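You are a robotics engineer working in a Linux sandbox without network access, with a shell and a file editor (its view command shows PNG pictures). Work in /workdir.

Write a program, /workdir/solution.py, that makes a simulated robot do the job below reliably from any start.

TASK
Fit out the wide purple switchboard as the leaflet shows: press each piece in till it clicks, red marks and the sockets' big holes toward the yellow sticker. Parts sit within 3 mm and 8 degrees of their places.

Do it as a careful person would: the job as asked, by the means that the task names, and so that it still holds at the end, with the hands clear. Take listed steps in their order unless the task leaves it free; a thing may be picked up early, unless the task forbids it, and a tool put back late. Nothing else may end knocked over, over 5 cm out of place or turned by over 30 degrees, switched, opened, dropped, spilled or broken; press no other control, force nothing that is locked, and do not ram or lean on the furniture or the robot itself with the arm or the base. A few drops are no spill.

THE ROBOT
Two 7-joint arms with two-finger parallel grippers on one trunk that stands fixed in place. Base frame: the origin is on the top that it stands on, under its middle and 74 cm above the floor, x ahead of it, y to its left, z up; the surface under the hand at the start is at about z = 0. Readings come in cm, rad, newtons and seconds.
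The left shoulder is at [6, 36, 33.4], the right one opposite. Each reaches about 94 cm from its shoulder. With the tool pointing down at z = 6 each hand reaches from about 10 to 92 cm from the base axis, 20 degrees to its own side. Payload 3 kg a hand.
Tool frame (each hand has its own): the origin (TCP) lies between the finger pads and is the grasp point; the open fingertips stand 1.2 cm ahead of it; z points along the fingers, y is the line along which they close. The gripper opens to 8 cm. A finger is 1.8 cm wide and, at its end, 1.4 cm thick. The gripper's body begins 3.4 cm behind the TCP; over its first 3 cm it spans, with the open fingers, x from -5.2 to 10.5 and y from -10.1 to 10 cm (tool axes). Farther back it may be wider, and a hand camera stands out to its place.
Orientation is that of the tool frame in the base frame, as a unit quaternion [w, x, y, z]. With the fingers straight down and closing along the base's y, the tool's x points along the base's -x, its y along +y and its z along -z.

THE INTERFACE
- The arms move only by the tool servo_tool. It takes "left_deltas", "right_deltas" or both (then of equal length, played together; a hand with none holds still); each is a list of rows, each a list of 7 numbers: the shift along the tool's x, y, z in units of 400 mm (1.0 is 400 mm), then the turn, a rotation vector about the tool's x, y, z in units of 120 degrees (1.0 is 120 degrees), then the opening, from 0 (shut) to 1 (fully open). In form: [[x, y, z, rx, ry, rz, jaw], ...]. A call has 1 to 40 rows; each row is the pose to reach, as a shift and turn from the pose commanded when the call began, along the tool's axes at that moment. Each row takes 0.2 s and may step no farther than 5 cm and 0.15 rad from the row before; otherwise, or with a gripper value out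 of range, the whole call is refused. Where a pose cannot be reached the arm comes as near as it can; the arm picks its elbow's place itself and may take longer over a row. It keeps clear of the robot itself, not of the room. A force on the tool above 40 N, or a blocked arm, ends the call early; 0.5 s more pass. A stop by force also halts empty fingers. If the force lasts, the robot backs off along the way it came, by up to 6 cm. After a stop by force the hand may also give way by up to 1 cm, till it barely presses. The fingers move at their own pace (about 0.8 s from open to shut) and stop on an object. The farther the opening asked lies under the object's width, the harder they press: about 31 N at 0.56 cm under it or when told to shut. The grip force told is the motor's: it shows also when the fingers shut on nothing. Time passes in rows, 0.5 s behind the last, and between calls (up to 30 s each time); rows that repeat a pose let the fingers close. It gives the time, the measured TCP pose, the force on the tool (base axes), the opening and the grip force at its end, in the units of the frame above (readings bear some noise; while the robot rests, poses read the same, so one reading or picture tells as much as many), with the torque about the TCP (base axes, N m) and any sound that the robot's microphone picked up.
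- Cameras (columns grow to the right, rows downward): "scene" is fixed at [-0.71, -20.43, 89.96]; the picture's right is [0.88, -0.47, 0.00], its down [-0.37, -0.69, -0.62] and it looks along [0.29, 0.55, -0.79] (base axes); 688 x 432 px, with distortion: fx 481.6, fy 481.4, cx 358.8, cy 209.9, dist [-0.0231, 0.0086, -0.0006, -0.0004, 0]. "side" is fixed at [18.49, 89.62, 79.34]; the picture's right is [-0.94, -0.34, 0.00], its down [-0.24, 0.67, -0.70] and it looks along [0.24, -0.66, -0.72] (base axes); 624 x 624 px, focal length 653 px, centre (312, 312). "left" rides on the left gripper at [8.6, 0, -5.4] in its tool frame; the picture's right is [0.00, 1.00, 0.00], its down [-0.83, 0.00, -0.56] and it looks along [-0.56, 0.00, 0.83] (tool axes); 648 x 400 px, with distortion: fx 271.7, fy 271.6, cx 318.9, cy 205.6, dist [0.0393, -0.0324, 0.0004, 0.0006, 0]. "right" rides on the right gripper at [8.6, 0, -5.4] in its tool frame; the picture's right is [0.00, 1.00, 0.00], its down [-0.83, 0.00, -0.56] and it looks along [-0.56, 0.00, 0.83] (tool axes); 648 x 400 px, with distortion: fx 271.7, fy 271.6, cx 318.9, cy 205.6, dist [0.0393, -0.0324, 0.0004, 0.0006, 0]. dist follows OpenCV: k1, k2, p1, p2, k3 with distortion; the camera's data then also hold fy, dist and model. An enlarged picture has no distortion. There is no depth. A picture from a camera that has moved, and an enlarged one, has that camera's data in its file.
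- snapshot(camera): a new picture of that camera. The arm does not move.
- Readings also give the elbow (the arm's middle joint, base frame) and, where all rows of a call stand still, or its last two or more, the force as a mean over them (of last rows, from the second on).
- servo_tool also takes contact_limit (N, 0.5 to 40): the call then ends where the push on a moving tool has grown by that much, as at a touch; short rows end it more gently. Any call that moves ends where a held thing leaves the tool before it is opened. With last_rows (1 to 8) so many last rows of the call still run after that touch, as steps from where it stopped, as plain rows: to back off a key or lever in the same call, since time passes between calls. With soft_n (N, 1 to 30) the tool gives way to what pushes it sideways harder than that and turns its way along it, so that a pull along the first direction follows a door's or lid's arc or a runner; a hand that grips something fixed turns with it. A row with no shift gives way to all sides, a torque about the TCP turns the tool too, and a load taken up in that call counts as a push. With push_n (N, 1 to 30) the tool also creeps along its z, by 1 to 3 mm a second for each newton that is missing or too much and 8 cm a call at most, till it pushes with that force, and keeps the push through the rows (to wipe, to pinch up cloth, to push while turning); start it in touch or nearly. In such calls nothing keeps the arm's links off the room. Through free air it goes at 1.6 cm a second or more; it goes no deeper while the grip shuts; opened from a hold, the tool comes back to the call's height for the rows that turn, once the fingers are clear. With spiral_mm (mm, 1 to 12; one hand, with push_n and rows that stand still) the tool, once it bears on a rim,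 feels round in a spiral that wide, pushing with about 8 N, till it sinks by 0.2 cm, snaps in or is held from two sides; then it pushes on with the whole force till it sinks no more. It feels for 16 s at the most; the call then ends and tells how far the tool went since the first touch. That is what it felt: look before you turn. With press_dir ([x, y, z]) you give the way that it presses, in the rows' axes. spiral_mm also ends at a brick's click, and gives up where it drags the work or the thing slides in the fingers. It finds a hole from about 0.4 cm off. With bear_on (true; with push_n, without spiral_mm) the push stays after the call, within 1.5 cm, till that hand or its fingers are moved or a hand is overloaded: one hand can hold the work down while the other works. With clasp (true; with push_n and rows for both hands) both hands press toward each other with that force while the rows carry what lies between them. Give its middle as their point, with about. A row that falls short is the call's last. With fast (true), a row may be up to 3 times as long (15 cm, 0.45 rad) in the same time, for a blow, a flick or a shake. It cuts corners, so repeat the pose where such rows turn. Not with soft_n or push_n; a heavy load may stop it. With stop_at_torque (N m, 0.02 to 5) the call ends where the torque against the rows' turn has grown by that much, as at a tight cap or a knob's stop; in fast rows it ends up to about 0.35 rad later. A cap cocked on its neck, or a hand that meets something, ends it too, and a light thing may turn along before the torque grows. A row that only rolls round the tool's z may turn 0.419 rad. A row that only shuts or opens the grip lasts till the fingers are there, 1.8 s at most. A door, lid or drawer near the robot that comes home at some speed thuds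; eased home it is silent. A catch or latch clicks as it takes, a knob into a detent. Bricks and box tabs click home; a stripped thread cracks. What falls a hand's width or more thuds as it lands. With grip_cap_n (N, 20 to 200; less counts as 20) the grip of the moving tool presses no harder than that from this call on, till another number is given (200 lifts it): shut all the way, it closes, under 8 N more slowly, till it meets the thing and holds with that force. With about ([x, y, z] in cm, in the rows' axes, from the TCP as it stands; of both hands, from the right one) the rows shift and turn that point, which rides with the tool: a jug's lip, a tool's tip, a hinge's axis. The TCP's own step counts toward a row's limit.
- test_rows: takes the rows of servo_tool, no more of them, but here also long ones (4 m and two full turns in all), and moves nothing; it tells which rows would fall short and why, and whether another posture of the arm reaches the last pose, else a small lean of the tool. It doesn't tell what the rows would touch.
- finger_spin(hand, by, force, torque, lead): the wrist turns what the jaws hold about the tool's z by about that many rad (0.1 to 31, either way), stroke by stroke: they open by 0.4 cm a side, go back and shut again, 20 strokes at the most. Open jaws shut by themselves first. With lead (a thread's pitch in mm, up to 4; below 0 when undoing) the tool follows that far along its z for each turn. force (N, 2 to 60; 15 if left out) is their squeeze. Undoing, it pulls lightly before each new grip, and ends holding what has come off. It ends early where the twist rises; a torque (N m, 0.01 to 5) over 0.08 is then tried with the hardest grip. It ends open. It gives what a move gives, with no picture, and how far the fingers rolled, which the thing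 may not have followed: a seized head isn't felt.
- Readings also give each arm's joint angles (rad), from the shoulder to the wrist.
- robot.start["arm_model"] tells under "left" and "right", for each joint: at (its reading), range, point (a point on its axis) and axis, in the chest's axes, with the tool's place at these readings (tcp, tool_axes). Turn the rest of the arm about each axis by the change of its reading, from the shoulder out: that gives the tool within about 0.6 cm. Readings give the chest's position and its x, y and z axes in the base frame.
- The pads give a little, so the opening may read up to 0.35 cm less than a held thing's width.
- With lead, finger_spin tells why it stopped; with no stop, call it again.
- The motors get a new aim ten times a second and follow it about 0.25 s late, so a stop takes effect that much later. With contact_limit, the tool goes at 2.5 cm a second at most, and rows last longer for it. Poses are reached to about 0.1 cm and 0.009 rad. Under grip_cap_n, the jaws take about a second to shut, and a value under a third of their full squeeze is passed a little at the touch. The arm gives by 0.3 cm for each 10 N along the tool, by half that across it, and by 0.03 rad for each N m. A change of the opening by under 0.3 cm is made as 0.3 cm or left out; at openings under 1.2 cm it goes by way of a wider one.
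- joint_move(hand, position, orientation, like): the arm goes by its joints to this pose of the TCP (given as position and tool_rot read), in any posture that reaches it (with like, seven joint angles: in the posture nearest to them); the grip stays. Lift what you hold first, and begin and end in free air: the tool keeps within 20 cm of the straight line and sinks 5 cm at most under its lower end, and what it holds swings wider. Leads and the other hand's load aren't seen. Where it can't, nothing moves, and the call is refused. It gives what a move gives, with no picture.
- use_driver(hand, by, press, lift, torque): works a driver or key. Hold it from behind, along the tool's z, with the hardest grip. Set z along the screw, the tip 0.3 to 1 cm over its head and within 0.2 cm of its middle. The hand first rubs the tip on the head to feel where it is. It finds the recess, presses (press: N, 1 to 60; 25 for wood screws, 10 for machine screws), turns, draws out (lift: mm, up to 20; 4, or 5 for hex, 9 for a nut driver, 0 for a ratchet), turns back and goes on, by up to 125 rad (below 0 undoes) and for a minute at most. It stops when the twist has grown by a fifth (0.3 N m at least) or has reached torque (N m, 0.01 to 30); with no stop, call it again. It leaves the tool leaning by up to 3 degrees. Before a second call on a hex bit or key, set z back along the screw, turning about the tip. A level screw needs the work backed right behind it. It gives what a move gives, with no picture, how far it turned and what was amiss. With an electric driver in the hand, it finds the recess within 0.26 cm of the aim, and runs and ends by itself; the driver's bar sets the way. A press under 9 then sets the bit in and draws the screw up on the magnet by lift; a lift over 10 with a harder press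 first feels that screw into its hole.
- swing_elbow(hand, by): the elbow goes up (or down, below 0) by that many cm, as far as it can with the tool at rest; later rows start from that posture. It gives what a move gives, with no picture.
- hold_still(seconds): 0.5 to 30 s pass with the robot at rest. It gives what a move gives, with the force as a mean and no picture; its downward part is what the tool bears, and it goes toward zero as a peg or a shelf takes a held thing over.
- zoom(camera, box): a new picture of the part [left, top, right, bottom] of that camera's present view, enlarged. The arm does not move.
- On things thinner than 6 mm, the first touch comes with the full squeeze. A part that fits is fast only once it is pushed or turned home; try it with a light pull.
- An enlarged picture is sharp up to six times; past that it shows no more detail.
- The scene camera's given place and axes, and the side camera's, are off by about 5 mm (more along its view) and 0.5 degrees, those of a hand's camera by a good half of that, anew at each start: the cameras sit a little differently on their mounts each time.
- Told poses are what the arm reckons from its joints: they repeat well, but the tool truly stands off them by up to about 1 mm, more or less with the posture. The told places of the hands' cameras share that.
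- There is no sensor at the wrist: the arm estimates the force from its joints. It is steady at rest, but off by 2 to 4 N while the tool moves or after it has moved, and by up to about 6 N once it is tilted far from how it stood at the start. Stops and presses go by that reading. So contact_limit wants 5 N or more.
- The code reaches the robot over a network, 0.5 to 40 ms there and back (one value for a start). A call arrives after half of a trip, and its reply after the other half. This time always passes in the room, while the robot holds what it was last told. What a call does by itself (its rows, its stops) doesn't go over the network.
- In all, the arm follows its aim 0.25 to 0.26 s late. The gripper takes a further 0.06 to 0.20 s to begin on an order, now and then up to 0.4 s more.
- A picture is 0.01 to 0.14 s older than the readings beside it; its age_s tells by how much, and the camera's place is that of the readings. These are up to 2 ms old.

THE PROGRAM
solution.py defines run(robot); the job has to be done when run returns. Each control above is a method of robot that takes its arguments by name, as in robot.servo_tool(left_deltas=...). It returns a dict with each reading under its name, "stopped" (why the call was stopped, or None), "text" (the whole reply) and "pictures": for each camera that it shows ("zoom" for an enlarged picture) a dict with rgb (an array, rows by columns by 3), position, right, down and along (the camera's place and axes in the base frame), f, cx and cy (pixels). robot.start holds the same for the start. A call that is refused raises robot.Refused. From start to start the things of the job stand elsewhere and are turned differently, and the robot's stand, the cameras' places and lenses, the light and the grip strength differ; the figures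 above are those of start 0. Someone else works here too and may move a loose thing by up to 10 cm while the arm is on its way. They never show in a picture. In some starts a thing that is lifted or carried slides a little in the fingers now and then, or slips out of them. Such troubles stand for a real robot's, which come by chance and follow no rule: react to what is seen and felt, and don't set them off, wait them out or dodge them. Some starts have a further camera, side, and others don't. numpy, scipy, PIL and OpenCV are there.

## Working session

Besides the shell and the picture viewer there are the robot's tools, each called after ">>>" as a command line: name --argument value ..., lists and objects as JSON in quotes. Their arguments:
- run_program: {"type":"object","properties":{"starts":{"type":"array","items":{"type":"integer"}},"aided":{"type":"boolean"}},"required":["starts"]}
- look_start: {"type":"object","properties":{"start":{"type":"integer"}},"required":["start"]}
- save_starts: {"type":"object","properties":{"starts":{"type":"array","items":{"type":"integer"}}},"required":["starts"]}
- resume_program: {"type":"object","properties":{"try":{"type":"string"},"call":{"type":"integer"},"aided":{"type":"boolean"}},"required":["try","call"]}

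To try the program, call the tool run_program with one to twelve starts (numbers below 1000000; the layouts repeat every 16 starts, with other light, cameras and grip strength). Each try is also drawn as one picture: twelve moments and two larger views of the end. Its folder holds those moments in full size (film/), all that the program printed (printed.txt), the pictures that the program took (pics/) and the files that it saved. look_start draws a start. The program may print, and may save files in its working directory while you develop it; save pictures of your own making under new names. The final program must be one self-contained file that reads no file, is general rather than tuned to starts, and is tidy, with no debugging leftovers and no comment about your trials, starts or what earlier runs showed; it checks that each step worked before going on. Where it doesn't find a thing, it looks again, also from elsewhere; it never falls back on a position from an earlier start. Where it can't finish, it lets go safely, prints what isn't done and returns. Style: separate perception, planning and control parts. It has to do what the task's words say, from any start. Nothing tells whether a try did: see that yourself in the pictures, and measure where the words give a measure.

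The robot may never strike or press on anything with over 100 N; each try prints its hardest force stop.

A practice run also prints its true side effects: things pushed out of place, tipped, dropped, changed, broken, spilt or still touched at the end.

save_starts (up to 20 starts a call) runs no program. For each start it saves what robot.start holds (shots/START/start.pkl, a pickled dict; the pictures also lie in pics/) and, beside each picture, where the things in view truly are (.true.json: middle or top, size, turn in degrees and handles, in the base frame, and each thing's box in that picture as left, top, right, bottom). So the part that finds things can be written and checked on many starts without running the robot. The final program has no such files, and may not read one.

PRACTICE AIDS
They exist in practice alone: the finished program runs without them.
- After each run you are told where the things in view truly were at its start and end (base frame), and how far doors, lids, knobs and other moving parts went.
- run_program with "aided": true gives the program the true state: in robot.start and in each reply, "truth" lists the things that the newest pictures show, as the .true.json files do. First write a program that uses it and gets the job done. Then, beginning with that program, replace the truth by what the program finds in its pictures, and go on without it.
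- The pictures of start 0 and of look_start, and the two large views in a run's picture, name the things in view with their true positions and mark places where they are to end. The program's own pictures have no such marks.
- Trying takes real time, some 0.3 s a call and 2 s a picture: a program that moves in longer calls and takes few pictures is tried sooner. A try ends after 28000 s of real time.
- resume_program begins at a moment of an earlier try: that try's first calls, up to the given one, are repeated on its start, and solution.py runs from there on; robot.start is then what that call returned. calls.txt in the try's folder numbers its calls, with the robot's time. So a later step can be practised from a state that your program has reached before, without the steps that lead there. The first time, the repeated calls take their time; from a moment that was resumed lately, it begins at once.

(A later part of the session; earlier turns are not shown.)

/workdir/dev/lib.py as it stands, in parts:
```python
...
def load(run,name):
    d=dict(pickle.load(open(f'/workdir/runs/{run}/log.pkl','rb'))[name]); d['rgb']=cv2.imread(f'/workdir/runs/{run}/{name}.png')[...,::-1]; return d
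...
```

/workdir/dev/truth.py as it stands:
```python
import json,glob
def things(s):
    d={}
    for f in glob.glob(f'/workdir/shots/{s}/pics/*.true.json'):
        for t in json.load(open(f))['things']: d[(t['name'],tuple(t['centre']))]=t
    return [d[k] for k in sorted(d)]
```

```bash
cd /workdir; cat src/h_hand.py src/i_job.py
```

```text
# ======================================================================================================
# Control: one arm with its gripper and camera
# ======================================================================================================

SHIFT_UNIT, TURN_UNIT, MOST_ROWS = 40.0, 120 * DEG, 40
GENTLE = 12    # N; the push at which a move near the work stops


class Setback(Exception):
    """A step did not go as planned."""


class Lost(Setback):
    """The room is not as the program knows it."""


class Hand:
    def __init__(self, robot, name):
        self.robot, self.name = robot, name
        self.camera = View(robot.start["pictures"][name])
        self.mount, self.calibrated = np.eye(4), False
        self.way_out = []
        self.read(robot.start)
        self.jaw = min(self.opening, FULL_OPENING)

    def read(self, reply):
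        w, x, y, z = reply[self.name + "_tool_rot"]
        self.tool = pose(reply[self.name + "_position"], Rotation.from_quat([x, y, z, w]).as_matrix())
        self.posture = np.array(reply[self.name + "_joint angles"])
        self.opening = reply[self.name + "_opening"]
        self.force = np.array(reply[self.name + "_wrist_force"])
        self.heard = str(reply.get("heard") or "")

    def play(self, poses, **options):
        """Takes the tool through the poses, one a row. Tells whether it got to the end without a stop."""
        for first in range(0, len(poses), MOST_ROWS):
            steps = inverse(self.tool) @ np.array(poses[first:first + MOST_ROWS])
            rows = np.c_[steps[:, :3, 3] / SHIFT_UNIT, rotvec(steps[:, :3, :3]) / TURN_UNIT,
                         np.full(len(steps), self.jaw / FULL_OPENING)]
            reply = self.robot.servo_tool(**{self.name + "_deltas": rows.tolist()}, **options)
            if self.stopped(reply):
                return False
        return True

    def stopped(self, reply):
        """Takes in the reply to a move and tells whether the move was cut short."""
        self.read(reply)
        if "left the tool" in (reply["stopped"] or ""):
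            self.read(self.robot.hold_still(seconds=2))
            raise Lost(f"a part slipped out of the {self.name} hand")
        return bool(reply["stopped"])

    def way(self, *targets, step=3.0):
        """Rows along straight lines from the tool through the targets."""
        poses = [self.tool]
        for target in targets:
            distance, angle = apart(poses[-1], target)
            shares = np.linspace(0, 1, int(max(distance / step, angle / 0.12)) + 2)[1:]
            poses += [between(poses[-1], target, share) for share in shares]
        return poses[1:]

    def move(self, *targets, **options):
        """Goes through the targets, which should be clear of everything."""
        if not self.play(self.way(*targets) + [targets[-1]], **options):
            raise Setback(f"the {self.name} hand met something on its way")
        self.check_at(targets[-1])

    def check_at(self, target):
        distance, angle = apart(self.tool, target)
        if distance > 0.5 or angle > 3 * DEG:
            raise Setback(f"the {self.name} hand fell short by {distance:.1f} cm")

    def withdraw(self):
        """Goes back out the way that it came in."""
        way = [target for target in self.way_out if target[2, 3] > self.tool[2, 3] + 0.3]
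        if way:
            self.move(*way)
        self.way_out = []

    def holds(self):
        return self.jaw == 0 and self.opening > 0.6

    def feel_toward(self, *targets, limit, step):
        """Creeps through the targets till something pushes back. Tells whether it did."""
        return not self.play(self.way(*targets, step=step), contact_limit=limit)

    def set_opening(self, opening):
        self.jaw = min(opening, FULL_OPENING)
        self.play([self.tool])

    def jump(self, posture, tool):
        x, y, z, w = Rotation.from_matrix(tool[:3, :3]).as_quat().tolist()
        reply = self.robot.joint_move(hand=self.name, position=tool[:3, 3].tolist(), orientation=[w, x, y, z],
                                      like=posture.tolist())
        if self.stopped(reply):
            raise Setback(f"the {self.name} arm was stopped: {reply['stopped']}")

    def pixels(self, points):
        """Where the points lie in the whole picture of the hand's camera."""
        return self.camera.project(carry(self.camera.frame @ inverse(self.tool @ CAMERA @ self.mount), points))

    def zoom(self, box):
        picture = self.robot.zoom(camera=self.name, box=[int(round(edge)) for edge in box])["pictures"]["zoom"]
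        view = View(picture, self.mount)
        self.tool = view.told @ inverse(CAMERA)
        return view

    def look(self, points):
        """A picture enlarged round the points."""
        size = self.camera.size
        pixels = np.clip(self.pixels(points), 0, size)
        half = size / 2 * np.clip((np.ptp(pixels, axis=0) + 12) / size, 1 / 6, 1).max()
        middle = np.clip((pixels.min(0) + pixels.max(0)) / 2, half, size - half)
        return self.zoom(np.r_[middle - half, middle + half])

    def look_all_over(self):
        half = self.camera.size / 2
        return [self.zoom(np.r_[corner * (half - 8), half + corner * (half - 8) + 8]) for corner in grid((0, 1), (0, 1))]

    def fingers(self):
        return self.tool, finger_boxes(self.opening)

    def calibrate(self):
        """Finds how the camera sits on its mount from where it sees the open fingers."""
        mount = camera_mount(self.look(carry(self.tool, grid((-1, 1), (-6, 6), (-0.7, 1.2)))), self.opening)
        self.calibrated = mount is not None
        if self.calibrated:
            self.mount = mount


# ======================================================================================================
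# Control: the job
# ======================================================================================================

VIEWPOINTS = np.array([(32, -6, 52), (32, 42, 52), (43, 18, 50), (43, 54, 50), (43, -18, 50), (22, 14, 50),
                       (22, 58, 52), (22, -16, 52)], float)
CLEARANCE = 0.5       # between a part and the rim while it is lined up
PROBES = ((0, 0), (0, 0), (0.13, 0), (-0.13, 0), (0, 0.13), (0, -0.13), (0.26, 0), (-0.26, 0))
PRESSES = (28, 33, 37)
ATTEMPTS = 8


class Job:
    def __init__(self, robot):
        self.robot = robot
        self.hands = {name: Hand(robot, name) for name in OTHER}
        self.world = World()
        self.planner = Planner(robot.start, self.world)
        self.working = "right"
        self.surveys = 0

    def postures(self):
        return {name: hand.posture for name, hand in self.hands.items()}

    def open_places(self):
        return [place for place in PLACES if place not in self.world.fitted]

    # ---- Getting about

    def travel(self, hand, goal, transfer=None):
        """Brings the arm to the posture; transfer is that of the part it holds."""
        held = (transfer.part.kind, transfer.grasp.held) if transfer else ()
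        room = self.planner.room(hand.name, self.hands[OTHER[hand.name]].posture, [transfer.part] if transfer else ())
        for refusals in range(5):
            if abs(hand.posture - goal).max() < 0.12:
                return
            paths = room.paths(hand.posture, goal, bulk_of(hand.opening, *held))
            path = next(itertools.islice(paths, refusals, None), None)
            if path is None:
                break
            with contextlib.suppress(self.robot.Refused):
                for posture in path:
                    hand.jump(posture, room.chain.forward(posture)[0][0])
                return
        raise Setback(f"the {hand.name} arm finds no free way")

    def take_up_position(self, name, posture, idle):
        self.travel(self.hands[OTHER[name]], idle)
        self.travel(self.hands[name], posture)
        self.working = name
        return self.hands[name]

    def rise(self):
        """Lifts both hands from where they start to above everything on the top."""
        for hand in self.hands.values():
            lifted = raised(hand.tool, 3)
            hand.jaw = FULL_OPENING
            hand.move(lifted, pose(np.clip(lifted[:3, 3], (-np.inf, -np.inf, 42), (48, np.inf, np.inf)), lifted[:3, :3]))
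            hand.calibrate()

    # ---- Looking

    def look_down_from(self, point):
        """Views of the top and the fingers in them, or None if no hand gets there."""
        viewpoint = self.planner.viewpoint(point, self.postures())
        if viewpoint is None:
            return None
        hand = self.take_up_position(*viewpoint)
        if hand.jaw < FULL_OPENING:
            hand.set_opening(FULL_OPENING)
        if not hand.calibrated:
            hand.calibrate()
        return hand.look_all_over(), hand.fingers()

    def survey(self):
        """Finds the board, the leaflets and the loose parts, from as many points as that takes."""
        world, sights, parts, searched = self.world, [], [], 0
        wanted = [place.kind for place in self.open_places()]
        self.surveys += 1
        for point in VIEWPOINTS + 2 * (self.surveys > 1) * rot(2, 2.4 * self.surveys)[:, 0]:
            with contextlib.suppress(Setback):
                sights += filter(None, [self.look_down_from(point)])
            if len(sights) < 2 or not (searched or self.find_large_things(sights)):
                continue
            for views, fingers in sights[searched:]:
                screens = [fingers, *self.planner.fixed_things(), *world.large_things()]
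                parts += find_parts(views, screens) + find_parts_on_board(views, fingers, world)
            searched = len(sights)
            world.loose = likeliest(parts, wanted)
            if sum(part.score > SURE for part in world.loose) == len(wanted):
                break
        if not searched:
            raise Lost("the switchboard and its leaflet are not to be seen")
        world.clutter = find_clutter(sights, self.planner.fixed_things(), world)

    def find_large_things(self, sights):
        fits = [find_board(views, self.world.fitted, [fingers]) for views, fingers in sights]
        board = max(filter(None, fits), key=lambda fit: fit.seen, default=None)
        leaflets = find_leaflets(sights)
        if board and leaflets:
            self.world.board, self.world.leaflets = on_the_top(board.frame), leaflets
        return bool(board and leaflets)

    def review(self, hand, part):
        """Looks closely at the part and what lies round it, and notes where they are."""
        world = self.world
        views = [hand.look(part.kind.bounds(part.frame, 5))]
        screens = [hand.fingers(), *world.large_things()]
        seen = part_near(part.kind, part.frame, views, 2, 20 * DEG, screens)
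        if seen.outline < 0.6:
            world.loose.remove(part)
            raise Lost(f"the {part.kind.name} is not where it was")
        if seen.kind is not part.kind:
            raise Lost(f"a {seen.kind.name} was taken for a {part.kind.name}")
        part.frame = seen.frame
        for other in world.loose:
            if other is not part and views[0].shows(other.frame[:3, 3]):
                seen = part_near(other.kind, other.frame, views, 1, 0, screens)
                if seen.kind is other.kind and seen.score > LIKELY:
                    other.frame = seen.frame

    def sight_board(self, view, screens):
        """Finds the board in a view of most of it."""
        for reach, swing in ((1.5, 2 * DEG), (11, 20 * DEG)):
            fit = board_near(on_the_top(self.world.board), self.world.fitted, [view], reach, swing, screens)
            if fit.support > 0.65 and fit.seen > 60:
                self.world.board = fit.frame
                return
        raise Lost("the switchboard is not where it was")

    def track_board(self, view, screens):
        fit = board_tracked(self.world.board, self.world.fitted, view, screens)
        if fit.support < 0.5 or fit.seen < 20:
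            raise Lost("the switchboard is not where it was")
        self.world.board = fit.frame

    def sight_held(self, hand, kind, hold, around):
        """How the part sits in the fingers, from a picture that also takes in these points, with that picture."""
        view = hand.look(np.r_[kind.bounds(hand.tool @ hold, 1), around])
        fit = part_in_hand(kind, hold, view, hand.opening)
        if fit.support < 0.45:
            raise Setback(f"the {kind.name} does not sit in the fingers as it should")
        return inverse(hand.tool) @ fit.frame, view, [hand.fingers(), (fit.frame, kind.shape.boxes)]

    # ---- Moving a part

    def come_in(self, hand, stop, end, limit=GENTLE):
        """Goes from above the stop to the pose end. Tells whether the hand met something."""
        hand.way_out = [stop.hover, stop.above]
        if hand.feel_toward(stop.above, stop.hover, limit=GENTLE, step=0.5):
            raise Lost(f"something is in the way of the {hand.name} hand")
        return hand.feel_toward(end, limit=limit, step=0.3)

    def take(self, transfer):
        """Picks the part up. Gives the transfer as it stands after a close look."""
        hand, part = self.take_up_position(transfer.name, transfer.pick.posture, transfer.idle), transfer.part
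        self.review(hand, part)
        transfer = self.planner.renewed(transfer, hand.posture)
        if transfer is None:
            raise Setback(f"the {part.kind.name} has to be taken in another way")
        pick, grasp = transfer.pick, transfer.grasp
        if abs(hand.posture - pick.posture).max() > 0.6:
            self.travel(hand, pick.posture)
        hand.set_opening(pick.opening)
        if self.come_in(hand, pick, pick.tool):
            raise Lost(f"the fingers met something beside the {part.kind.name}")
        hand.check_at(pick.tool)
        hand.set_opening(0)
        if not grasp.width - 0.45 < hand.opening < grasp.span + 0.25:
            hand.set_opening(pick.opening)
            raise Lost(f"the fingers did not close on the {part.kind.name}")
        return transfer

    def set_down(self, hand, transfer):
        drop = transfer.drop
        self.travel(hand, drop.posture, transfer)
        self.come_in(hand, drop, raised(drop.tool, -0.1), limit=7)
        if hand.tool[2, 3] > drop.tool[2, 3] + 1:
            raise Lost("the spot for the part is not bare")
        transfer.part.frame = transfer.target
        hand.set_opening(drop.opening)
        hand.withdraw()

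    def bring_to_board(self, hand, transfer):
        """Carries the part to above its place. Gives the transfer for the board as found, and the hold."""
        kind, hold = transfer.part.kind, transfer.grasp.held
        for _ in range(3):
            self.travel(hand, transfer.drop.posture, transfer)
            planned = self.world.board
            hold, view, screens = self.sight_held(hand, kind, hold, carry(planned, grid((-14, 14), (-8, 8), [0])))
            self.sight_board(view, screens)
            if np.all(np.less(apart(planned, self.world.board), (1.5, 4 * DEG))):
                return transfer, hold
            transfer = self.planner.onward(transfer)
            if transfer is None:
                break
        raise Lost("the switchboard has moved")

    def set_in(self, hand, transfer, hold):
        """Lines the part up with its place and lowers it into it."""
        kind = transfer.part.kind

        def tool_for(height, offset=(0, 0)):
            tool = self.world.board @ raised(transfer.target, height) @ inverse(hold)
            return tool @ pose((*offset, 0))

        stop = replace(transfer.drop, hover=tool_for(kind.sink + HOVER))
        if self.come_in(hand, stop, tool_for(kind.sink + CLEARANCE + 0.2)):
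            raise Lost(f"the {kind.name} met something above its place")
        offsets = list(PROBES)
        for _ in range(2 * len(PROBES)):
            hold, view, screens = self.sight_held(hand, kind, hold, self.round_about(transfer.place))
            self.track_board(view, screens)
            lined_up = tool_for(kind.sink + CLEARANCE, offsets[0])
            if not np.all(np.less(apart(hand.tool, lined_up), (0.45, 2.5 * DEG))):
                hand.feel_toward(lined_up, limit=GENTLE, step=0.3)
                continue
            entry = entry_depth(kind, hold)
            met = hand.feel_toward(lined_up, lined_up, tool_for(kind.sink - entry, offsets.pop(0)), limit=7, step=0.12)
            if tool_for(kind.sink)[2, 3] - hand.tool[2, 3] > (0.3 if met else min(0.3, entry - 0.1)):
                return
            if not offsets:
                break
            hand.move(raised(hand.tool, CLEARANCE + 0.1))
        raise Setback(f"the {kind.name} does not go into its place")

    def round_about(self, place):
        return carry(self.world.board, grid((-6, 6), (-6, 6), [0]) + (*place.point[:2], 0))

    def height_in_place(self, hand, transfer):
        """How far above its seat the part stands in its place."""
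        kind, seat = transfer.part.kind, self.world.board @ transfer.target
        view = hand.look(self.round_about(transfer.place))
        self.track_board(view, [hand.fingers(), (raised(seat, 0.3), kind.shape.boxes)])
        seat = self.world.board @ transfer.target
        fit = part_in_place(kind, seat, view, [hand.fingers(), *self.world.large_things()])
        error = inverse(seat) @ fit.frame
        if fit.support < 0.45 or np.linalg.norm(error[:2, 3]) > 0.3 or abs(yaw_of(error)) > 7 * DEG:
            raise Lost(f"the {kind.name} does not stand in its place")
        return error[2, 3]

    def press_home(self, hand, transfer):
        """Lets the part go and presses on it with the fingertips till it clicks."""
        kind, upright = transfer.part.kind, inverse(transfer.grasp.held)[:3, :3]

        def tool_for(height):
            return self.world.board @ transfer.target @ pose(Z * (kind.crown + TIP + height), upright)

        hand.set_opening(transfer.drop.opening)
        hand.move(raised(hand.tool, 1.8))
        height = self.height_in_place(hand, transfer)
        for force in PRESSES:
            hand.set_opening(kind.straddle)
            hand.feel_toward(tool_for(height + 1), tool_for(height + 0.25), limit=GENTLE, step=0.4)
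            hand.feel_toward(tool_for(-0.4 - force / 30), limit=force, step=0.08)
            clicked = "snap" in hand.heard or "click" in hand.heard
            hand.jaw = transfer.drop.opening
            hand.move(tool_for(2.3))
            height = self.height_in_place(hand, transfer)
            if height < (0.12 if clicked else 0.05):
                return
        raise Setback(f"the {kind.name} does not click home")

    def carry_out(self, transfer):
        hand = self.hands[transfer.name]
        try:
            transfer = self.take(transfer)
            hand.withdraw()
            if transfer.place:
                transfer, hold = self.bring_to_board(hand, transfer)
                self.set_in(hand, transfer, hold)
                self.press_home(hand, transfer)
                self.world.loose.remove(transfer.part)
                self.world.fitted.append(transfer.place)
                hand.withdraw()
            else:
                self.set_down(hand, transfer)
        except Setback:
            self.planner.failures.append((transfer.name, transfer.pick.tool))
            self.free_hand(hand, transfer)
            raise

    def free_hand(self, hand, transfer):
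        """Backs out of whatever the hand was doing and puts down what it holds."""
        for _ in range(3):
            with contextlib.suppress(Setback):
                hand.withdraw()
                way = hand.holds() and self.planner.aside(transfer)
                if way:
                    self.set_down(hand, way)
                if not hand.holds():
                    return

    # ---- The whole

    def fill(self, place):
        setbacks = 0
        for _ in range(3 * ATTEMPTS):
            try:
                transfer = self.planner.transfer(place, self.postures(), self.working)
                if transfer is None:
                    raise Lost(f"no {place.kind.name} is to be seen where it can be taken")
                self.carry_out(transfer)
            except Setback as setback:
                print(f"Setback: {setback}.")
                setbacks += 1
                if setbacks == ATTEMPTS or any(hand.holds() for hand in self.hands.values()):
                    raise
                if isinstance(setback, Lost):
                    self.survey()
            if place in self.world.fitted:
                return
        raise Setback(f"the {place.kind.name} cannot be brought to its place")

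    def do(self):
        self.rise()
        self.survey()
        for place in PLACES:
            self.fill(place)

    def clear_hands(self):
        for name, hand in self.hands.items():
            with contextlib.suppress(Setback):
                hand.withdraw()
                self.travel(hand, self.planner.idle_posture(name))


def run(robot):
    job = Job(robot)
    try:
        job.do()
    except (Setback, robot.Refused) as trouble:
        print(f"Stopping: {trouble}.")
    job.clear_hands()
    missing = [place.kind.name for place in job.open_places()]
    print("Not fitted: " + ", ".join(missing) + "." if missing else "All parts are fitted.")
```

```bash
cd /workdir; cat dev/x_debug.py dev/lib.py dev/t24.py dev/t7.py dev/plan16.sh; ls runs
```

```text
# ---------------- development logging ----------------
import time as _time, pickle as _pickle, traceback as _tb
np.set_printoptions(precision=2, suppress=True, linewidth=200)
_LOG = open('debug.txt', 'w'); _T0 = _time.time(); _N = [0, 0.0]; _VIEWS = {}
def _log(*a):
    print(f'[{_N[0]:4d} t{_N[1]:6.1f} r{_time.time()-_T0:5.0f}]', *a, file=_LOG, flush=True)
def _d(F): return f'{F[:3,3]} y{yaw_of(F)/DEG:.1f} t{tilt_of(F)/DEG:.1f}'
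class _Robot:
    def __init__(s, r): s.r = r; s.start = r.start; s.Refused = r.Refused
    def __getattr__(s, k):
        f = getattr(s.r, k)
        def g(**kw):
            _N[0] += 1
            try: rep = f(**kw)
            except s.r.Refused as e:
                _log('   REFUSED', k, e); raise
            if k != 'zoom':
                _N[1] = rep.get('time', _N[1])
                n = kw.get('hand') or ('left' if 'left_deltas' in kw else 'right')
                rows = kw.get(n + '_deltas', [])
                _log('     ', k[:5], n[0], len(rows), {a: b for a, b in kw.items() if a in ('contact_limit', 'push_n', 'spiral_mm')} or '', np.array(rep[n + '_position']), 'F', np.array(rep[n + '_wrist_force']), 'o', rep[n + '_opening'], rep['stopped'] or '', rep.get('heard') or '')
            return rep
        return g
def _wrap(owner, name, show):
    f = getattr(owner, name) if not isinstance(owner, dict) else owner[name]
    def g(*a, **k):
        t = _time.process_time()
        r = f(*a, **k)
        m = show(r, *a, **k)
        if m: _log(name, m, f'({_time.process_time()-t:.1f}s)')
        return r
    if isinstance(owner, dict): owner[name] = g
    else: setattr(owner, name, g)
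def _keep(v, h, *a, **k):
    name = f'z{_N[0]:04d}'
    cv2.imwrite(name + '.jpg', v.rgb[..., ::-1].astype(np.uint8), [cv2.IMWRITE_JPEG_QUALITY, 97])
    _VIEWS[name] = dict(told=v.told, focal=v.focal, middle=v.middle, mount=h.mount, tool=h.tool, opening=h.opening, hand=h.name)
    _pickle.dump(_VIEWS, open('views.pkl', 'wb'))
def _fit(r, *a, **k): return r and f'{_d(r.frame)} sup {r.support:.2f} n {r.seen:.0f}'
_G = globals()
_wrap(Hand, 'zoom', _keep)
_wrap(Hand, 'calibrate', lambda r, h: f'{h.name} {h.calibrated} {h.mount[:3,3]}')
_wrap(_G, 'part_in_hand', _fit); _wrap(_G, 'part_in_place', _fit); _wrap(_G, 'board_near', _fit); _wrap(_G, 'board_tracked', _fit)
_wrap(Job, 'survey', lambda r, j: _d(j.world.board) + ''.join(f'\n      {p.kind.name} {_d(p.frame)} {p.score:.2f}' for p in j.world.loose) + f'\n      leaflets {[l[:2,3] for l in j.world.leaflets]}')
_wrap(Job, 'review', lambda r, j, h, p: f'{p.kind.name} {_d(p.frame)}')
_wrap(Job, 'sight_held', lambda r, j, h, kind, hold, a: f'hold {r[0][:3,3]} moved {(r[0]-hold)[:3,3]} turn {rotvec(r[0][:3,:3]@hold[:3,:3].T)/DEG}')
_wrap(Job, 'height_in_place', lambda r, j, h, t: f'{t.part.kind.name} {r:.3f}')
_wrap(Planner, 'transfer', lambda r, p, place, *a: f'=========== {place.kind.name} {place.point} ' + (f'{r.name} from {_d(r.part.frame)} cost {r.cost:.1f} grasp {r.grasp.cost:.1f} w {r.grasp.width} ' + ('direct' if r.place else 'STAGE ' + _d(r.target)) if r else 'NONE'))
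_si = Setback.__init__
def _init(s, *a): _log('!!!!!! SETBACK', *a); _si(s, *a)
Setback.__init__ = _init
_run = run
def run(robot):
    try: _run(_Robot(robot))
    except Exception:
        _log(_tb.format_exc()); print(_tb.format_exc()[-700:])
    _log('END')

ATTEMPTS = 3
def _do(self):
    self.rise(); self.survey()
    for place in PLACES:
        try: self.fill(place)
        except Setback:
            if any(h.holds() for h in self.hands.values()): raise
Job.do = _do
VIEWPOINTS = VIEWPOINTS[:4]
import glob,pickle,json,sys,time,os
for _f in sorted(glob.glob('/workdir/src/*.py')): exec(compile(open(_f).read(),_f,'exec'),globals())
np.set_printoptions(precision=3,suppress=True,linewidth=170)
def load(run,name):
    d=dict(pickle.load(open(f'/workdir/runs/{run}/log.pkl','rb'))[name]); d['rgb']=cv2.imread(f'/workdir/runs/{run}/{name}.png')[...,::-1]; return d
def loadpic(path):
    d={k:np.array(v) if isinstance(v,list) else v for k,v in json.load(open(path+'.json')).items()}; d['rgb']=cv2.imread(path+'.png')[...,::-1]; return d
def draw(view,items,path=None,gain=1.):
    im=np.clip(view.rgb[...,::-1]*gain,0,255).astype(np.uint8).copy()
    for it in items:
        o=Outline(it[0],it[1],view,it[2] if len(it)>2 else ())
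        if not len(o.points): continue
        off,st=o.measure(.04)
        for u,f,s in zip(o.pixels,off,st):
            cv2.circle(im,(int(round(u[0]*16)),int(round(u[1]*16))),20,(0,255,0) if s>.3 and abs(f)<1 else (0,255,255) if s>.3 else (0,0,255),-1,cv2.LINE_AA,4)
    if path: cv2.imwrite(path,im)
    return im
def desc(F): return f'{F[:3,3]} yaw {yaw_of(F)/DEG:.2f} tilt {tilt_of(F)/DEG:.2f}'
CAM=CAMERA
from truth import things
NAMES={'blue fuse':FUSE,'clip-in blank':BLANK,'clip-in socket':SOCKET,'clip-in switch':SWITCH,'fan regulator':REGULATOR,'fuse holder':HOLDER,'neon indicator':NEON,'regulator knob':KNOB}
def start_of(s): return pickle.load(open(f'/workdir/shots/{s}/start.pkl','rb'))
def leaflet_at(x,y,yaw): return level((x,y,0),yaw*DEG)@pose(-Y*9.65,rot(0,LEAFLET_SLOPE))
def true_world(s):
    w=World()
    for t in things(s):
        c=t['centre']
        if t['name'] in NAMES: w.loose.append(Part(NAMES[t['name']],level((*c[:2],0),t['yaw']*DEG)))
        elif t['name']=='wide purple switchboard': w.board=level((*c[:2],5),t['yaw']*DEG)
        elif t['name']=='switchboard leaflet': w.leaflets=[leaflet_at(*c[:2],t['yaw']),leaflet_at(c[0],c[1]-60,-90)]
    if not w.leaflets: w.leaflets=[leaflet_at(56.9,9.5,-90),leaflet_at(56.9,-50.5,-90)]
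    return w
def survey_views(run,k):
    log=pickle.load(open(f'{run}/log.pkl','rb')); vs=[]
    for i in range(4):
        d=log[f'v{k}_{i}']; T=d['told']
        vs.append(View(dict(rgb=cv2.imread(f'{run}/v{k}_{i}.png')[...,::-1],position=T[:3,3],right=T[:3,0],down=T[:3,1],along=T[:3,2],f=d['focal'][0],fy=d['focal'][1],cx=d['middle'][0]+.5,cy=d['middle'][1]+.5),d['mount']))
    return vs,[(d['tool'],finger_boxes(d['opening']))]
def zview(run,n):
    run=run if run.startswith('/') else '/workdir/runs/'+run
    d=pickle.load(open(f'{run}/views.pkl','rb'))[f'z{n:04d}']; T=d['told']
    v=View(dict(rgb=cv2.imread(f'{run}/z{n:04d}.jpg')[...,::-1],position=T[:3,3],right=T[:3,0],down=T[:3,1],along=T[:3,2],f=d['focal'][0],fy=d['focal'][1],cx=d['middle'][0]+.5,cy=d['middle'][1]+.5),d['mount'])
    v.tool,v.opening,v.mount=d['tool'],d['opening'],d['mount']
    return v
def big(view,items,box,k,path,gain=1.3):
    x0,y0,x1,y1=box
    im=cv2.resize(np.clip(view.rgb[y0:y1,x0:x1,::-1]*gain,0,255).astype(np.uint8),None,fx=k,fy=k,interpolation=cv2.INTER_CUBIC)
    for (shape,frame),col in zip(items,((0,255,0),(0,0,255),(255,255,0))):
        for u in Outline(shape,frame,view).pixels:
            u=(u-(x0,y0)+.5)*k-.5; cv2.circle(im,(int(round(u[0]*16)),int(round(u[1]*16))),24,col,-1,cv2.LINE_AA,4)
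    cv2.imwrite(path,im)
import re
def events(run,what):
    """(call, kind, place, line) for log lines that hold what"""
    kind=place=None; out=[]
    for line in open(f'/workdir/runs/{run}/debug.txt'):
        m=re.search(r'=========== (.*?) (\(.*?\))',line)
        if m: kind=[k for k in KINDS if k.name==m[1]][0]; place=[p for p in PLACES if str(p.point[:2])[:-1] in m[2] and p.kind is kind][0]
        if what in line: out.append((int(line[1:5]),kind,place,line))
    return out
def logged(line):
    m=re.search(r'\[([-\d. ]+)\] y([-\d.]+) t',line[22:]); return level(np.array(m[1].split(),float),float(m[2])*DEG)
from lib import *
d=start_of(0); w=true_world(0); P=Planner(d,w)
for pl in PLACES[:4]: w.fitted.append(pl); w.loose.remove([p for p in w.loose if p.kind is pl.kind][0])
q={h:P.idle_posture(h) for h in OTHER}
def show(name,room,tool,near):
    post,c=room.best_posture([tool],near); tools,balls=room.chain.forward(post)
    link,radius=room.chain.link,ARM_BALLS[:,4]
    own=(np.linalg.norm(balls[0,link>4,None]-balls[0,None,link<3],axis=-1)-radius[link>4,None]-radius[link<3]).min()
    hand=(HAND.distances(carry(inverse(tool),balls[0,link<5])).min(-1)-radius[link<5])
    print(name,tool[:3,3],f'yaw {yaw_of(tool@pose(turn=downward(0)))/DEG:.0f}',post,f'gap {room.arm_gap(post)[0]:.1f} own {own:.1f} hand {hand.min():.1f} link {link[link<5][hand.argmin()]} slack {room.chain.slack(post):.2f}')
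tr=P.transfer(PLACES[4],q,'left'); room=P.room(tr.name,tr.idle)
for t in (tr.pick.above,tr.drop.above,tr.drop.tool): show(tr.name,room,t,tr.drop.posture)
print(tr.pick.posture,tr.drop.posture)
from lib import *
for s in map(int,sys.argv[1:]):
    w=true_world(s); d=start_of(s); P=Planner(d,w); q={h:P.idle_posture(h) for h in OTHER}; working='right'; t0=time.time(); out=[]
    for pl in PLACES:
        for k in range(3):
            if not any(p.kind is pl.kind for p in w.loose): out.append(f'{pl.kind.name[:6]}:unknown'); w.fitted.append(pl); break
            tr=P.transfer(pl,q,working)
            if tr is None: out.append(f'{pl.kind.name[:6]}:FAIL{[p.frame[:2,3] for p in w.loose if p.kind is pl.kind]}'); w.fitted.append(pl); break
            room=P.room(tr.name,tr.idle,(tr.part,)); n=[len(next(room.paths(a,b,bulk_of(8)),[])) for a,b in((q[tr.name],tr.pick.posture),(tr.pick.posture,tr.drop.posture))]
            out.append(f"{pl.kind.name[:6]}:{tr.name[0]}{tr.cost:.1f}"+('' if n==[1,1] else str(n))+('' if tr.place else f' STAGE{tr.part.frame[:2,3]}c{tr.grasp.cost:.1f}'))
            working=tr.name; q={tr.name:tr.drop.posture,OTHER[tr.name]:tr.idle}
            if tr.place: w.loose.remove(tr.part); w.fitted.append(pl); break
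            tr.part.frame=tr.target
    print(s,round(time.time()-t0),'s',' '.join(out))
python3 t7.py 0 1 2 3 4 5 6 7 > /tmp/a & python3 t7.py 8 9 10 11 12 13 14 15 >/tmp/b; wait; cat /tmp/a /tmp/b | sed 's/\[[12], [12]\]//g; s/socket:/so:/g; s/switch:/sw:/g; s/regula:/re:/; s/fuse h:/fh:/g; s/neon i:/ne:/g; s/blank:/bl:/g; s/STAGE/S/g'
002_start0
003_start3
004_start0
005_start0
006_start0
007_start0
008_start0
009_start0
010_start0
011_start0
011_start2
012_start16
012_start17
012_start18
012_start19
012_start20
012_start21
012_start22
012_start23
013_start24
013_start25
013_start26
013_start27
013_start28
013_start29
013_start30
013_start31
014_start0
014_start1
015_start0
016_start0
016_start1
016_start2
016_start3
016_start4
016_start5
016_start6
016_start7
```

View /workdir/start0/pics/000_scene.png

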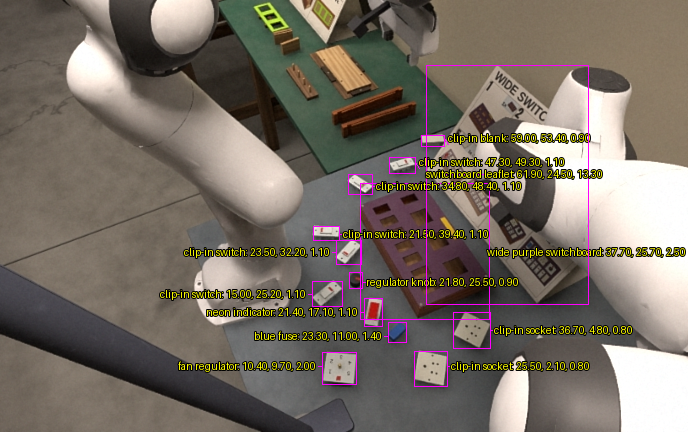

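```bash
cd /workdir; for s in 0 1 2 3 4 5 6 7; do echo "== $s"; grep -E "SETBACK|REFUSED" runs/016_start$s/debug.txt | cut -c1-230 | grep -v "does not click" | head -14; done; ls runs/016_start0 | grep -v '^z'
```

```text
== 0
[ 119 t 207.9 r  245]    REFUSED joint_move it found no way there; nothing moved
[ 121 t 209.4 r  248]    REFUSED joint_move it found no way there; nothing moved
[ 123 t 210.4 r  249]    REFUSED joint_move it found no way there; nothing moved
[ 125 t 211.7 r  251]    REFUSED joint_move it found no way there; nothing moved
[ 127 t 212.8 r  253]    REFUSED joint_move it found no way there; nothing moved
[ 127 t 212.8 r  253] !!!!!! SETBACK the left arm finds no free way
[ 139 t 238.9 r  278]    REFUSED joint_move it found no way there; nothing moved
[ 141 t 240.9 r  281]    REFUSED joint_move it found no way there; nothing moved
[ 143 t 241.8 r  282]    REFUSED joint_move it found no way there; nothing moved
[ 145 t 242.7 r  283]    REFUSED joint_move it found no way there; nothing moved
[ 147 t 243.6 r  284]    REFUSED joint_move it found no way there; nothing moved
[ 147 t 243.6 r  284] !!!!!! SETBACK the left arm finds no free way
[ 159 t 270.2 r  309]    REFUSED joint_move it found no way there; nothing moved
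[ 161 t 271.9 r  312]    REFUSED joint_move it found no way there; nothing moved
== 1
[ 171 t 301.1 r  350] !!!!!! SETBACK the fingers did not close on the switch
[ 249 t 432.8 r  551] !!!!!! SETBACK the switch does not go into its place
[ 341 t 566.8 r  700] !!!!!! SETBACK the switch does not go into its place
[ 397 t 638.0 r  805] !!!!!! SETBACK the switch does not go into its place
[ 429 t 698.0 r  864] !!!!!! SETBACK the switch is not where it was
== 2
[ 138 t 258.3 r  295]    REFUSED joint_move it found no way there; nothing moved
[ 139 t 258.3 r  296]    REFUSED joint_move it found no way there; nothing moved
[ 141 t 260.5 r  298]    REFUSED joint_move it found no way there; nothing moved
[ 143 t 261.7 r  300]    REFUSED joint_move it found no way there; nothing moved
[ 144 t 261.7 r  301]    REFUSED joint_move it found no way there; nothing moved
[ 144 t 261.7 r  301] !!!!!! SETBACK the left arm finds no free way
[ 156 t 288.8 r  332]    REFUSED joint_move it found no way there; nothing moved
[ 158 t 291.2 r  336]    REFUSED joint_move it found no way there; nothing moved
[ 160 t 292.5 r  338]    REFUSED joint_move it found no way there; nothing moved
[ 161 t 292.5 r  338]    REFUSED joint_move it found no way there; nothing moved
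[ 185 t 331.9 r  388]    REFUSED joint_move it found no way there; nothing moved
[ 186 t 331.9 r  388]    REFUSED joint_move it found no way there; nothing moved
[ 188 t 334.5 r  393]    REFUSED joint_move it found no way there; nothing moved
[ 190 t 335.8 r  395]    REFUSED joint_move it found no way there; nothing moved
== 3
[ 235 t 388.7 r  517] !!!!!! SETBACK the switch does not go into its place
[ 289 t 455.0 r  598] !!!!!! SETBACK the switch does not go into its place
[ 322 t 513.4 r  648] !!!!!! SETBACK the right hand fell short by 9.5 cm
[ 327 t 522.7 r  654] !!!!!! SETBACK the switch is not where it was
[ 359 t 591.6 r  757] !!!!!! SETBACK the right hand fell short by 9.5 cm
[ 501 t 848.8 r  989] !!!!!! SETBACK the right hand fell short by 1.4 cm
[ 504 t 852.2 r  992] !!!!!! SETBACK the fuse is not where it was
[ 527 t 895.0 r 1060] !!!!!! SETBACK no fuse is to be seen where it can be taken
== 4
[ 185 t 322.1 r  389] !!!!!! SETBACK the switch is not where it was
[ 219 t 405.3 r  514] !!!!!! SETBACK the right hand fell short by 9.6 cm
[ 225 t 416.4 r  525] !!!!!! SETBACK the right hand fell short by 6.5 cm
[ 275 t 510.2 r  613] !!!!!! SETBACK the switch is not where it was
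[ 282 t 526.9 r  630] !!!!!! SETBACK the right hand fell short by 7.3 cm
[ 295 t 561.6 r  660] !!!!!! SETBACK a part slipped out of the right hand
== 5
[ 142 t 250.6 r  285]    REFUSED joint_move it found no way there; nothing moved
[ 144 t 252.3 r  287]    REFUSED joint_move it found no way there; nothing moved
[ 146 t 253.4 r  288]    REFUSED joint_move it found no way there; nothing moved
[ 148 t 254.3 r  289]    REFUSED joint_move it found no way there; nothing moved
[ 150 t 255.2 r  290]    REFUSED joint_move it found no way there; nothing moved
[ 150 t 255.2 r  290] !!!!!! SETBACK the left arm finds no free way
[ 162 t 281.8 r  320]    REFUSED joint_move it found no way there; nothing moved
[ 164 t 285.2 r  325]    REFUSED joint_move it found no way there; nothing moved
[ 166 t 286.1 r  326]    REFUSED joint_move it found no way there; nothing moved
[ 168 t 287.0 r  327]    REFUSED joint_move it found no way there; nothing moved
[ 170 t 287.8 r  329]    REFUSED joint_move it found no way there; nothing moved
[ 170 t 287.8 r  329] !!!!!! SETBACK the left arm finds no free way
[ 182 t 314.2 r  360]    REFUSED joint_move it found no way there; nothing moved
[ 184 t 317.7 r  365]    REFUSED joint_move it found no way there; nothing moved
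== 6
[ 142 t 260.5 r  298]    REFUSED joint_move it found no way there; nothing moved
[ 144 t 262.7 r  301]    REFUSED joint_move it found no way there; nothing moved
[ 145 t 262.7 r  301]    REFUSED joint_move it found no way there; nothing moved
[ 146 t 262.7 r  302]    REFUSED joint_move it found no way there; nothing moved
[ 148 t 263.9 r  303]    REFUSED joint_move it found no way there; nothing moved
[ 148 t 263.9 r  303] !!!!!! SETBACK the left arm finds no free way
[ 184 t 340.9 r  399] !!!!!! SETBACK the right hand fell short by 1.7 cm
[ 187 t 345.4 r  404] !!!!!! SETBACK the switch is not where it was
[ 193 t 360.2 r  422] !!!!!! SETBACK the right hand fell short by 8.5 cm
[ 202 t 377.0 r  440] !!!!!! SETBACK the fingers did not close on the switch
[ 258 t 499.0 r  588] !!!!!! SETBACK the right hand fell short by 8.2 cm
[ 294 t 574.5 r  661] !!!!!! SETBACK the right hand fell short by 1.3 cm
[ 297 t 579.9 r  668] !!!!!! SETBACK the switch is not where it was
[ 347 t 681.8 r  778] !!!!!! SETBACK the switch is not where it was
== 7
[  58 t 108.8 r  146] !!!!!! SETBACK a part slipped out of the left hand
[  60 t 111.7 r  148] !!!!!! SETBACK a part slipped out of the left hand
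[  83 t 150.7 r  209] !!!!!! SETBACK no socket is to be seen where it can be taken
[ 103 t 196.4 r  286] !!!!!! SETBACK no socket is to be seen where it can be taken
[ 243 t 455.2 r  572] !!!!!! SETBACK the switch is not where it was
[ 330 t 602.2 r  767] !!!!!! SETBACK the switch does not go into its place
[ 352 t 641.8 r  809] !!!!!! SETBACK the switchboard is not where it was
[ 436 t 767.0 r  945] !!!!!! SETBACK the switch does not go into its place
[ 489 t 825.7 r 1019] !!!!!! SETBACK the switch does not go into its place
[ 506 t 857.0 r 1048] !!!!!! SETBACK the switchboard is not where it was
[ 559 t 957.8 r 1162] !!!!!! SETBACK the switchboard is not where it was
[ 586 t1007.2 r 1223] !!!!!! SETBACK no switch is to be seen where it can be taken
[ 602 t1040.7 r 1243] !!!!!! SETBACK the switchboard is not where it was
[ 628 t1084.5 r 1305] !!!!!! SETBACK no blank is to be seen where it can be taken
calls.txt
debug.txt
film
film.png
pics
printed.txt
solution.py
views.pkl
```

```bash
cd /workdir; sed -n 115,130p runs/016_start0/calls.txt | cut -c1-400; grep -n -B12 -A3 "fell short by 9.5" runs/016_start3/debug.txt | head -40 | cut -c1-200; grep -B14 "finds no free way" runs/016_start0/debug.txt | head -24 | cut -c1-200; python3 -c "
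import pickle;d=pickle.load(open('shots/0/start.pkl','rb'));print(d.keys());print(d['arm_model']['left'])"
```

```text
115 202.1 s servo_tool
116 204.8 s servo_tool
117 206.2 s servo_tool
118 207.9 s servo_tool
119 209.4 s joint_move
120 210.4 s joint_move
121 211.7 s joint_move
122 212.8 s joint_move
123 216.3 s joint_move
124 220.6 s servo_tool
125 223.7 s servo_tool
126 224.6 s servo_tool
127 226.3 s servo_tool
128 227.2 s zoom
129 228.6 s servo_tool
130 232.9 s servo_tool
455-[ 314 t 504.0 r  640]       servo r 2  [31.72 13.28  8.73] F [-0.7  0.7 -0.2] o 6.43  
456-[ 315 t 504.0 r  640] board_tracked [35.8  13.22  4.89] y-89.4 t0.2 sup 0.70 n 124 (0.0s)
457-[ 315 t 504.0 r  640] part_in_place [31.77 13.18  3.54] y-89.4 t0.2 sup 1.00 n 40 (0.1s)
458-[ 315 t 504.0 r  640] height_in_place switch 0.013 (0.1s)
459-[ 316 t 505.4 r  641]       servo r 4  [31.69 13.14 14.02] F [-0.8 -1.2 -1. ] o 6.43  
460-[ 316 t 505.4 r  642] transfer =========== switch (3.6, -4, -1.35) right from [20.   26.83 -0.  ] y-160.5 t0.0 cost 4.6 grasp 0.0 w 5.8 direct (0.4s)
461-[ 317 t 507.0 r  643]       joint l 0  [43.79 40.2  74.62] F [-0.7  0.9 -0.6] o 6.37  
462-[ 318 t 509.4 r  644]       joint r 0  [20.   26.8  13.93] F [ 0.3 -0.2  1.1] o 6.43  
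463-[ 319 t 509.4 r  645] review switch [20.09 26.95 -0.  ] y-160.5 t0.0 (0.2s)
464-[ 320 t 510.5 r  646]       servo r 1  [20.01 26.8  13.94] F [0.2 0.  1.7] o 7.02  
465-[ 321 t 512.5 r  647]       servo r 19 {'contact_limit': 12} [20.06 26.94 11.72] F [-0.6 -1.7  0.5] o 7.02  
466-[ 322 t 513.4 r  648]       servo r 32 {'contact_limit': 12} [20.05 26.94 11.73] F [-0.5 -1.6  0.5] o 7.02  
467:[ 322 t 513.4 r  648] !!!!!! SETBACK the right hand fell short by 9.5 cm
468-[ 323 t 514.3 r  649]       servo r 2  [20.09 27.   13.99] F [-1.6 -1.2 -1. ] o 7.02  
469-[ 323 t 514.3 r  649] transfer =========== switch (3.6, -4, -1.35) left from [47.61  7.   -0.  ] y-178.0 t0.0 cost 3.8 grasp 0.0 w 5.8 direct (0.3s)
470-[ 324 t 516.1 r  650]       joint r 0  [41.19 22.03 28.58] F [-0.1 -0.6  0.2] o 7.02  
--
495-      switch [20.13 26.92 -0.  ] y-160.3 t0.0 0.95
496-      neon indicator [28.04 -5.41 -0.  ] y87.3 t0.0 0.94
497-      fuse [24.13 10.03 -0.  ] y-33.0 t0.0 0.89
498-      leaflets [array([52.44, 14.51]), array([ 53.91, -50.17])] (39.6s)
499-[ 352 t 572.9 r  742] transfer =========== switch (3.6, -4, -1.35) right from [20.13 26.92 -0.  ] y-160.3 t0.0 cost 4.5 grasp 0.0 w 5.8 direct (0.2s)
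500-[ 353 t 584.2 r  749]       joint l 0  [43.78 40.12 74.65] F [ 0.   0.6 -1.4] o 7.99  
501-[ 354 t 586.3 r  751]       joint r 0  [45.04 15.51 36.77] F [-0.3 -0.8  0. ] o 7.99  
502-[ 355 t 587.8 r  753]       joint r 0  [20.11 26.89 13.97] F [-1.4  0.4  0.5] o 7.99  
503-[ 356 t 587.8 r  754] review switch [19.95 26.92 -0.  ] y-160.2 t0.0 (0.2s)
504-[ 357 t 589.0 r  755]       servo r 1  [20.14 26.89 13.99] F [-1.3  0.4  0.5] o 6.99  
505-[ 358 t 590.9 r  756]       servo r 19 {'contact_limit': 12} [19.94 26.96 11.72] F [-0.5 -0.8  0.3] o 6.99  
506-[ 359 t 591.6 r  757]       servo r 32 {'contact_limit': 12} [19.94 26.95 11.72] F [-0.5 -0.9  0.2] o 6.99  
507:[ 359 t 591.6 r  757] !!!!!! SETBACK the right hand fell short by 9.5 cm
508-[ 360 t 592.6 r  758]       servo r 2  [19.93 26.93 14.06] F [-1.5  0.7 -0.4] o 6.99  
509-[ 360 t 592.6 r  761] transfer =========== switch (7.2, -4, -1.35) right from [19.95 26.92 -0.  ] y-160.2 t0.0 cost 2.0 grasp 0.0 w 2.7 STAGE [39. -9.  0.] y-134.5 t0.0 (3.1s)
510-[ 361 t 597.0 r  765]       joint r 0  [26.1  27.55 16.02] F [-1.6 -1.4 -0.4] o 6.99  
[ 114 t 197.8 r  236]       servo l 1  [47.02 49.47 14.  ] F [0.4 0.3 0. ] o 7.06  
[ 115 t 202.1 r  239]       servo l 19 {'contact_limit': 12} [47.33 49.35  5.26] F [0.9 0.3 1.6] o 7.06  
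[ 116 t 204.8 r  241]       servo l 11 {'contact_limit': 12} [47.31 49.32  2.17] F [0.7 1.3 1.4] o 7.06  
[ 117 t 206.2 r  243]       servo l 1  [47.3  49.33  2.19] F [1.  1.2 1.4] o 5.72  
[ 118 t 207.9 r  245]       servo l 6  [47.22 49.27 14.04] F [ 0.9  0.3 -1.3] o 5.72  
[ 119 t 207.9 r  245]    REFUSED joint_move it found no way there; nothing moved
[ 120 t 209.4 r  247]       joint l 0  [44.67 42.99 20.17] F [ 1.6  1.6 -0.6] o 5.72  
[ 121 t 209.4 r  248]    REFUSED joint_move it found no way there; nothing moved
[ 122 t 210.4 r  249]       joint l 0  [43.53 45.44 20.42] F [ 0.9  0.5 -0.8] o 5.72  
[ 123 t 210.4 r  249]    REFUSED joint_move it found no way there; nothing moved
[ 124 t 211.7 r  251]       joint l 0  [38.78 40.28 17.56] F [1.8 1.1 1.2] o 5.72  
[ 125 t 211.7 r  251]    REFUSED joint_move it found no way there; nothing moved
[ 126 t 212.8 r  253]       joint l 0  [34.49 38.74 14.26] F [1.4 0.6 0.8] o 5.72  
[ 127 t 212.8 r  253]    REFUSED joint_move it found no way there; nothing moved
[ 127 t 212.8 r  253] !!!!!! SETBACK the left arm finds no free way
--
[ 134 t 228.6 r  270]       servo l 1  [39.03 -2.97 13.98] F [ 1.3 -0.1 -1.3] o 7.12  
[ 135 t 232.9 r  273]       servo l 19 {'contact_limit': 12} [39.02 -2.94  5.24] F [0.  0.4 1.1] o 7.12  
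[ 136 t 235.6 r  275]       servo l 11 {'contact_limit': 12} [38.93 -2.93  2.22] F [0.6 0.5 1.6] o 7.12  
[ 137 t 237.2 r  276]       servo l 1  [38.93 -2.93  2.22] F [0.5 0.6 1.6] o 5.72  
[ 138 t 238.9 r  278]       servo l 6  [39.01 -2.85 14.02] F [ 0.4  1.4 -0.9] o 5.72  
[ 139 t 238.9 r  278]    REFUSED joint_move it found no way there; nothing moved
[ 140 t 240.9 r  280]       joint l 0  [44.3  27.34 24.96] F [ 0.9 -1.2  0.3] o 5.72  
[ 141 t 240.9 r  281]    REFUSED joint_move it found no way there; nothing moved
dict_keys(['stopped', 'text', 'time', 'left_position', 'left_tool_rot', 'left_wrist_force', 'left_wrist_torque', 'left_opening', 'left_gripper_force', 'left_joint angles', 'left_elbow', 'right_position', 'right_tool_rot', 'right_wrist_force', 'right_wrist_torque', 'right_opening', 'right_gripper_force', 'right_joint angles', 'right_elbow', 'chest position', 'chest axes', 'pictures', 'arm_model'])
{'at': [-0.33929, -0.43267, -0.00977, 2.45289, -0.00454, 1.12172, -0.34592], 'range': [[-2.86234, 2.86234], [-1.72788, 1.72788], [-2.86234, 2.86234], [0.10472, 3.03687], [-2.86234, 2.86234], [-0.57596, 3.12414], [-3.64774, 2.07694]], 'point': [[6.0, 36.0, 0.0], [6.0, 36.0, 0.0], [-6.49, 31.59, 28.69], [0.54, 34.16, 32.15], [36.43, 47.15, 22.9], [36.43, 47.15, 22.9], [44.71, 50.13, 12.2]], 'axis': [[0.0, 0.0, -1.0], [-0.3328, 0.943, 0.0], [0.3954, 0.1396, -0.9078], [-0.3412, 0.94, -0.0041], [-0.8473, -0.3057, 0.4344], [-0.3394, 0.9407, 0.0], [0.0003, 0.0001, 1.0]], 'slides': [False, False, False, False, False, False, False], 'tcp': [44.71, 50.13, 2.2], 'tool_axes': [[-1.0, -0.0003, 0.0003], [-0.0003, 1.0, -0.0001], [-0.0003, -0.0001, -1.0]]}
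```

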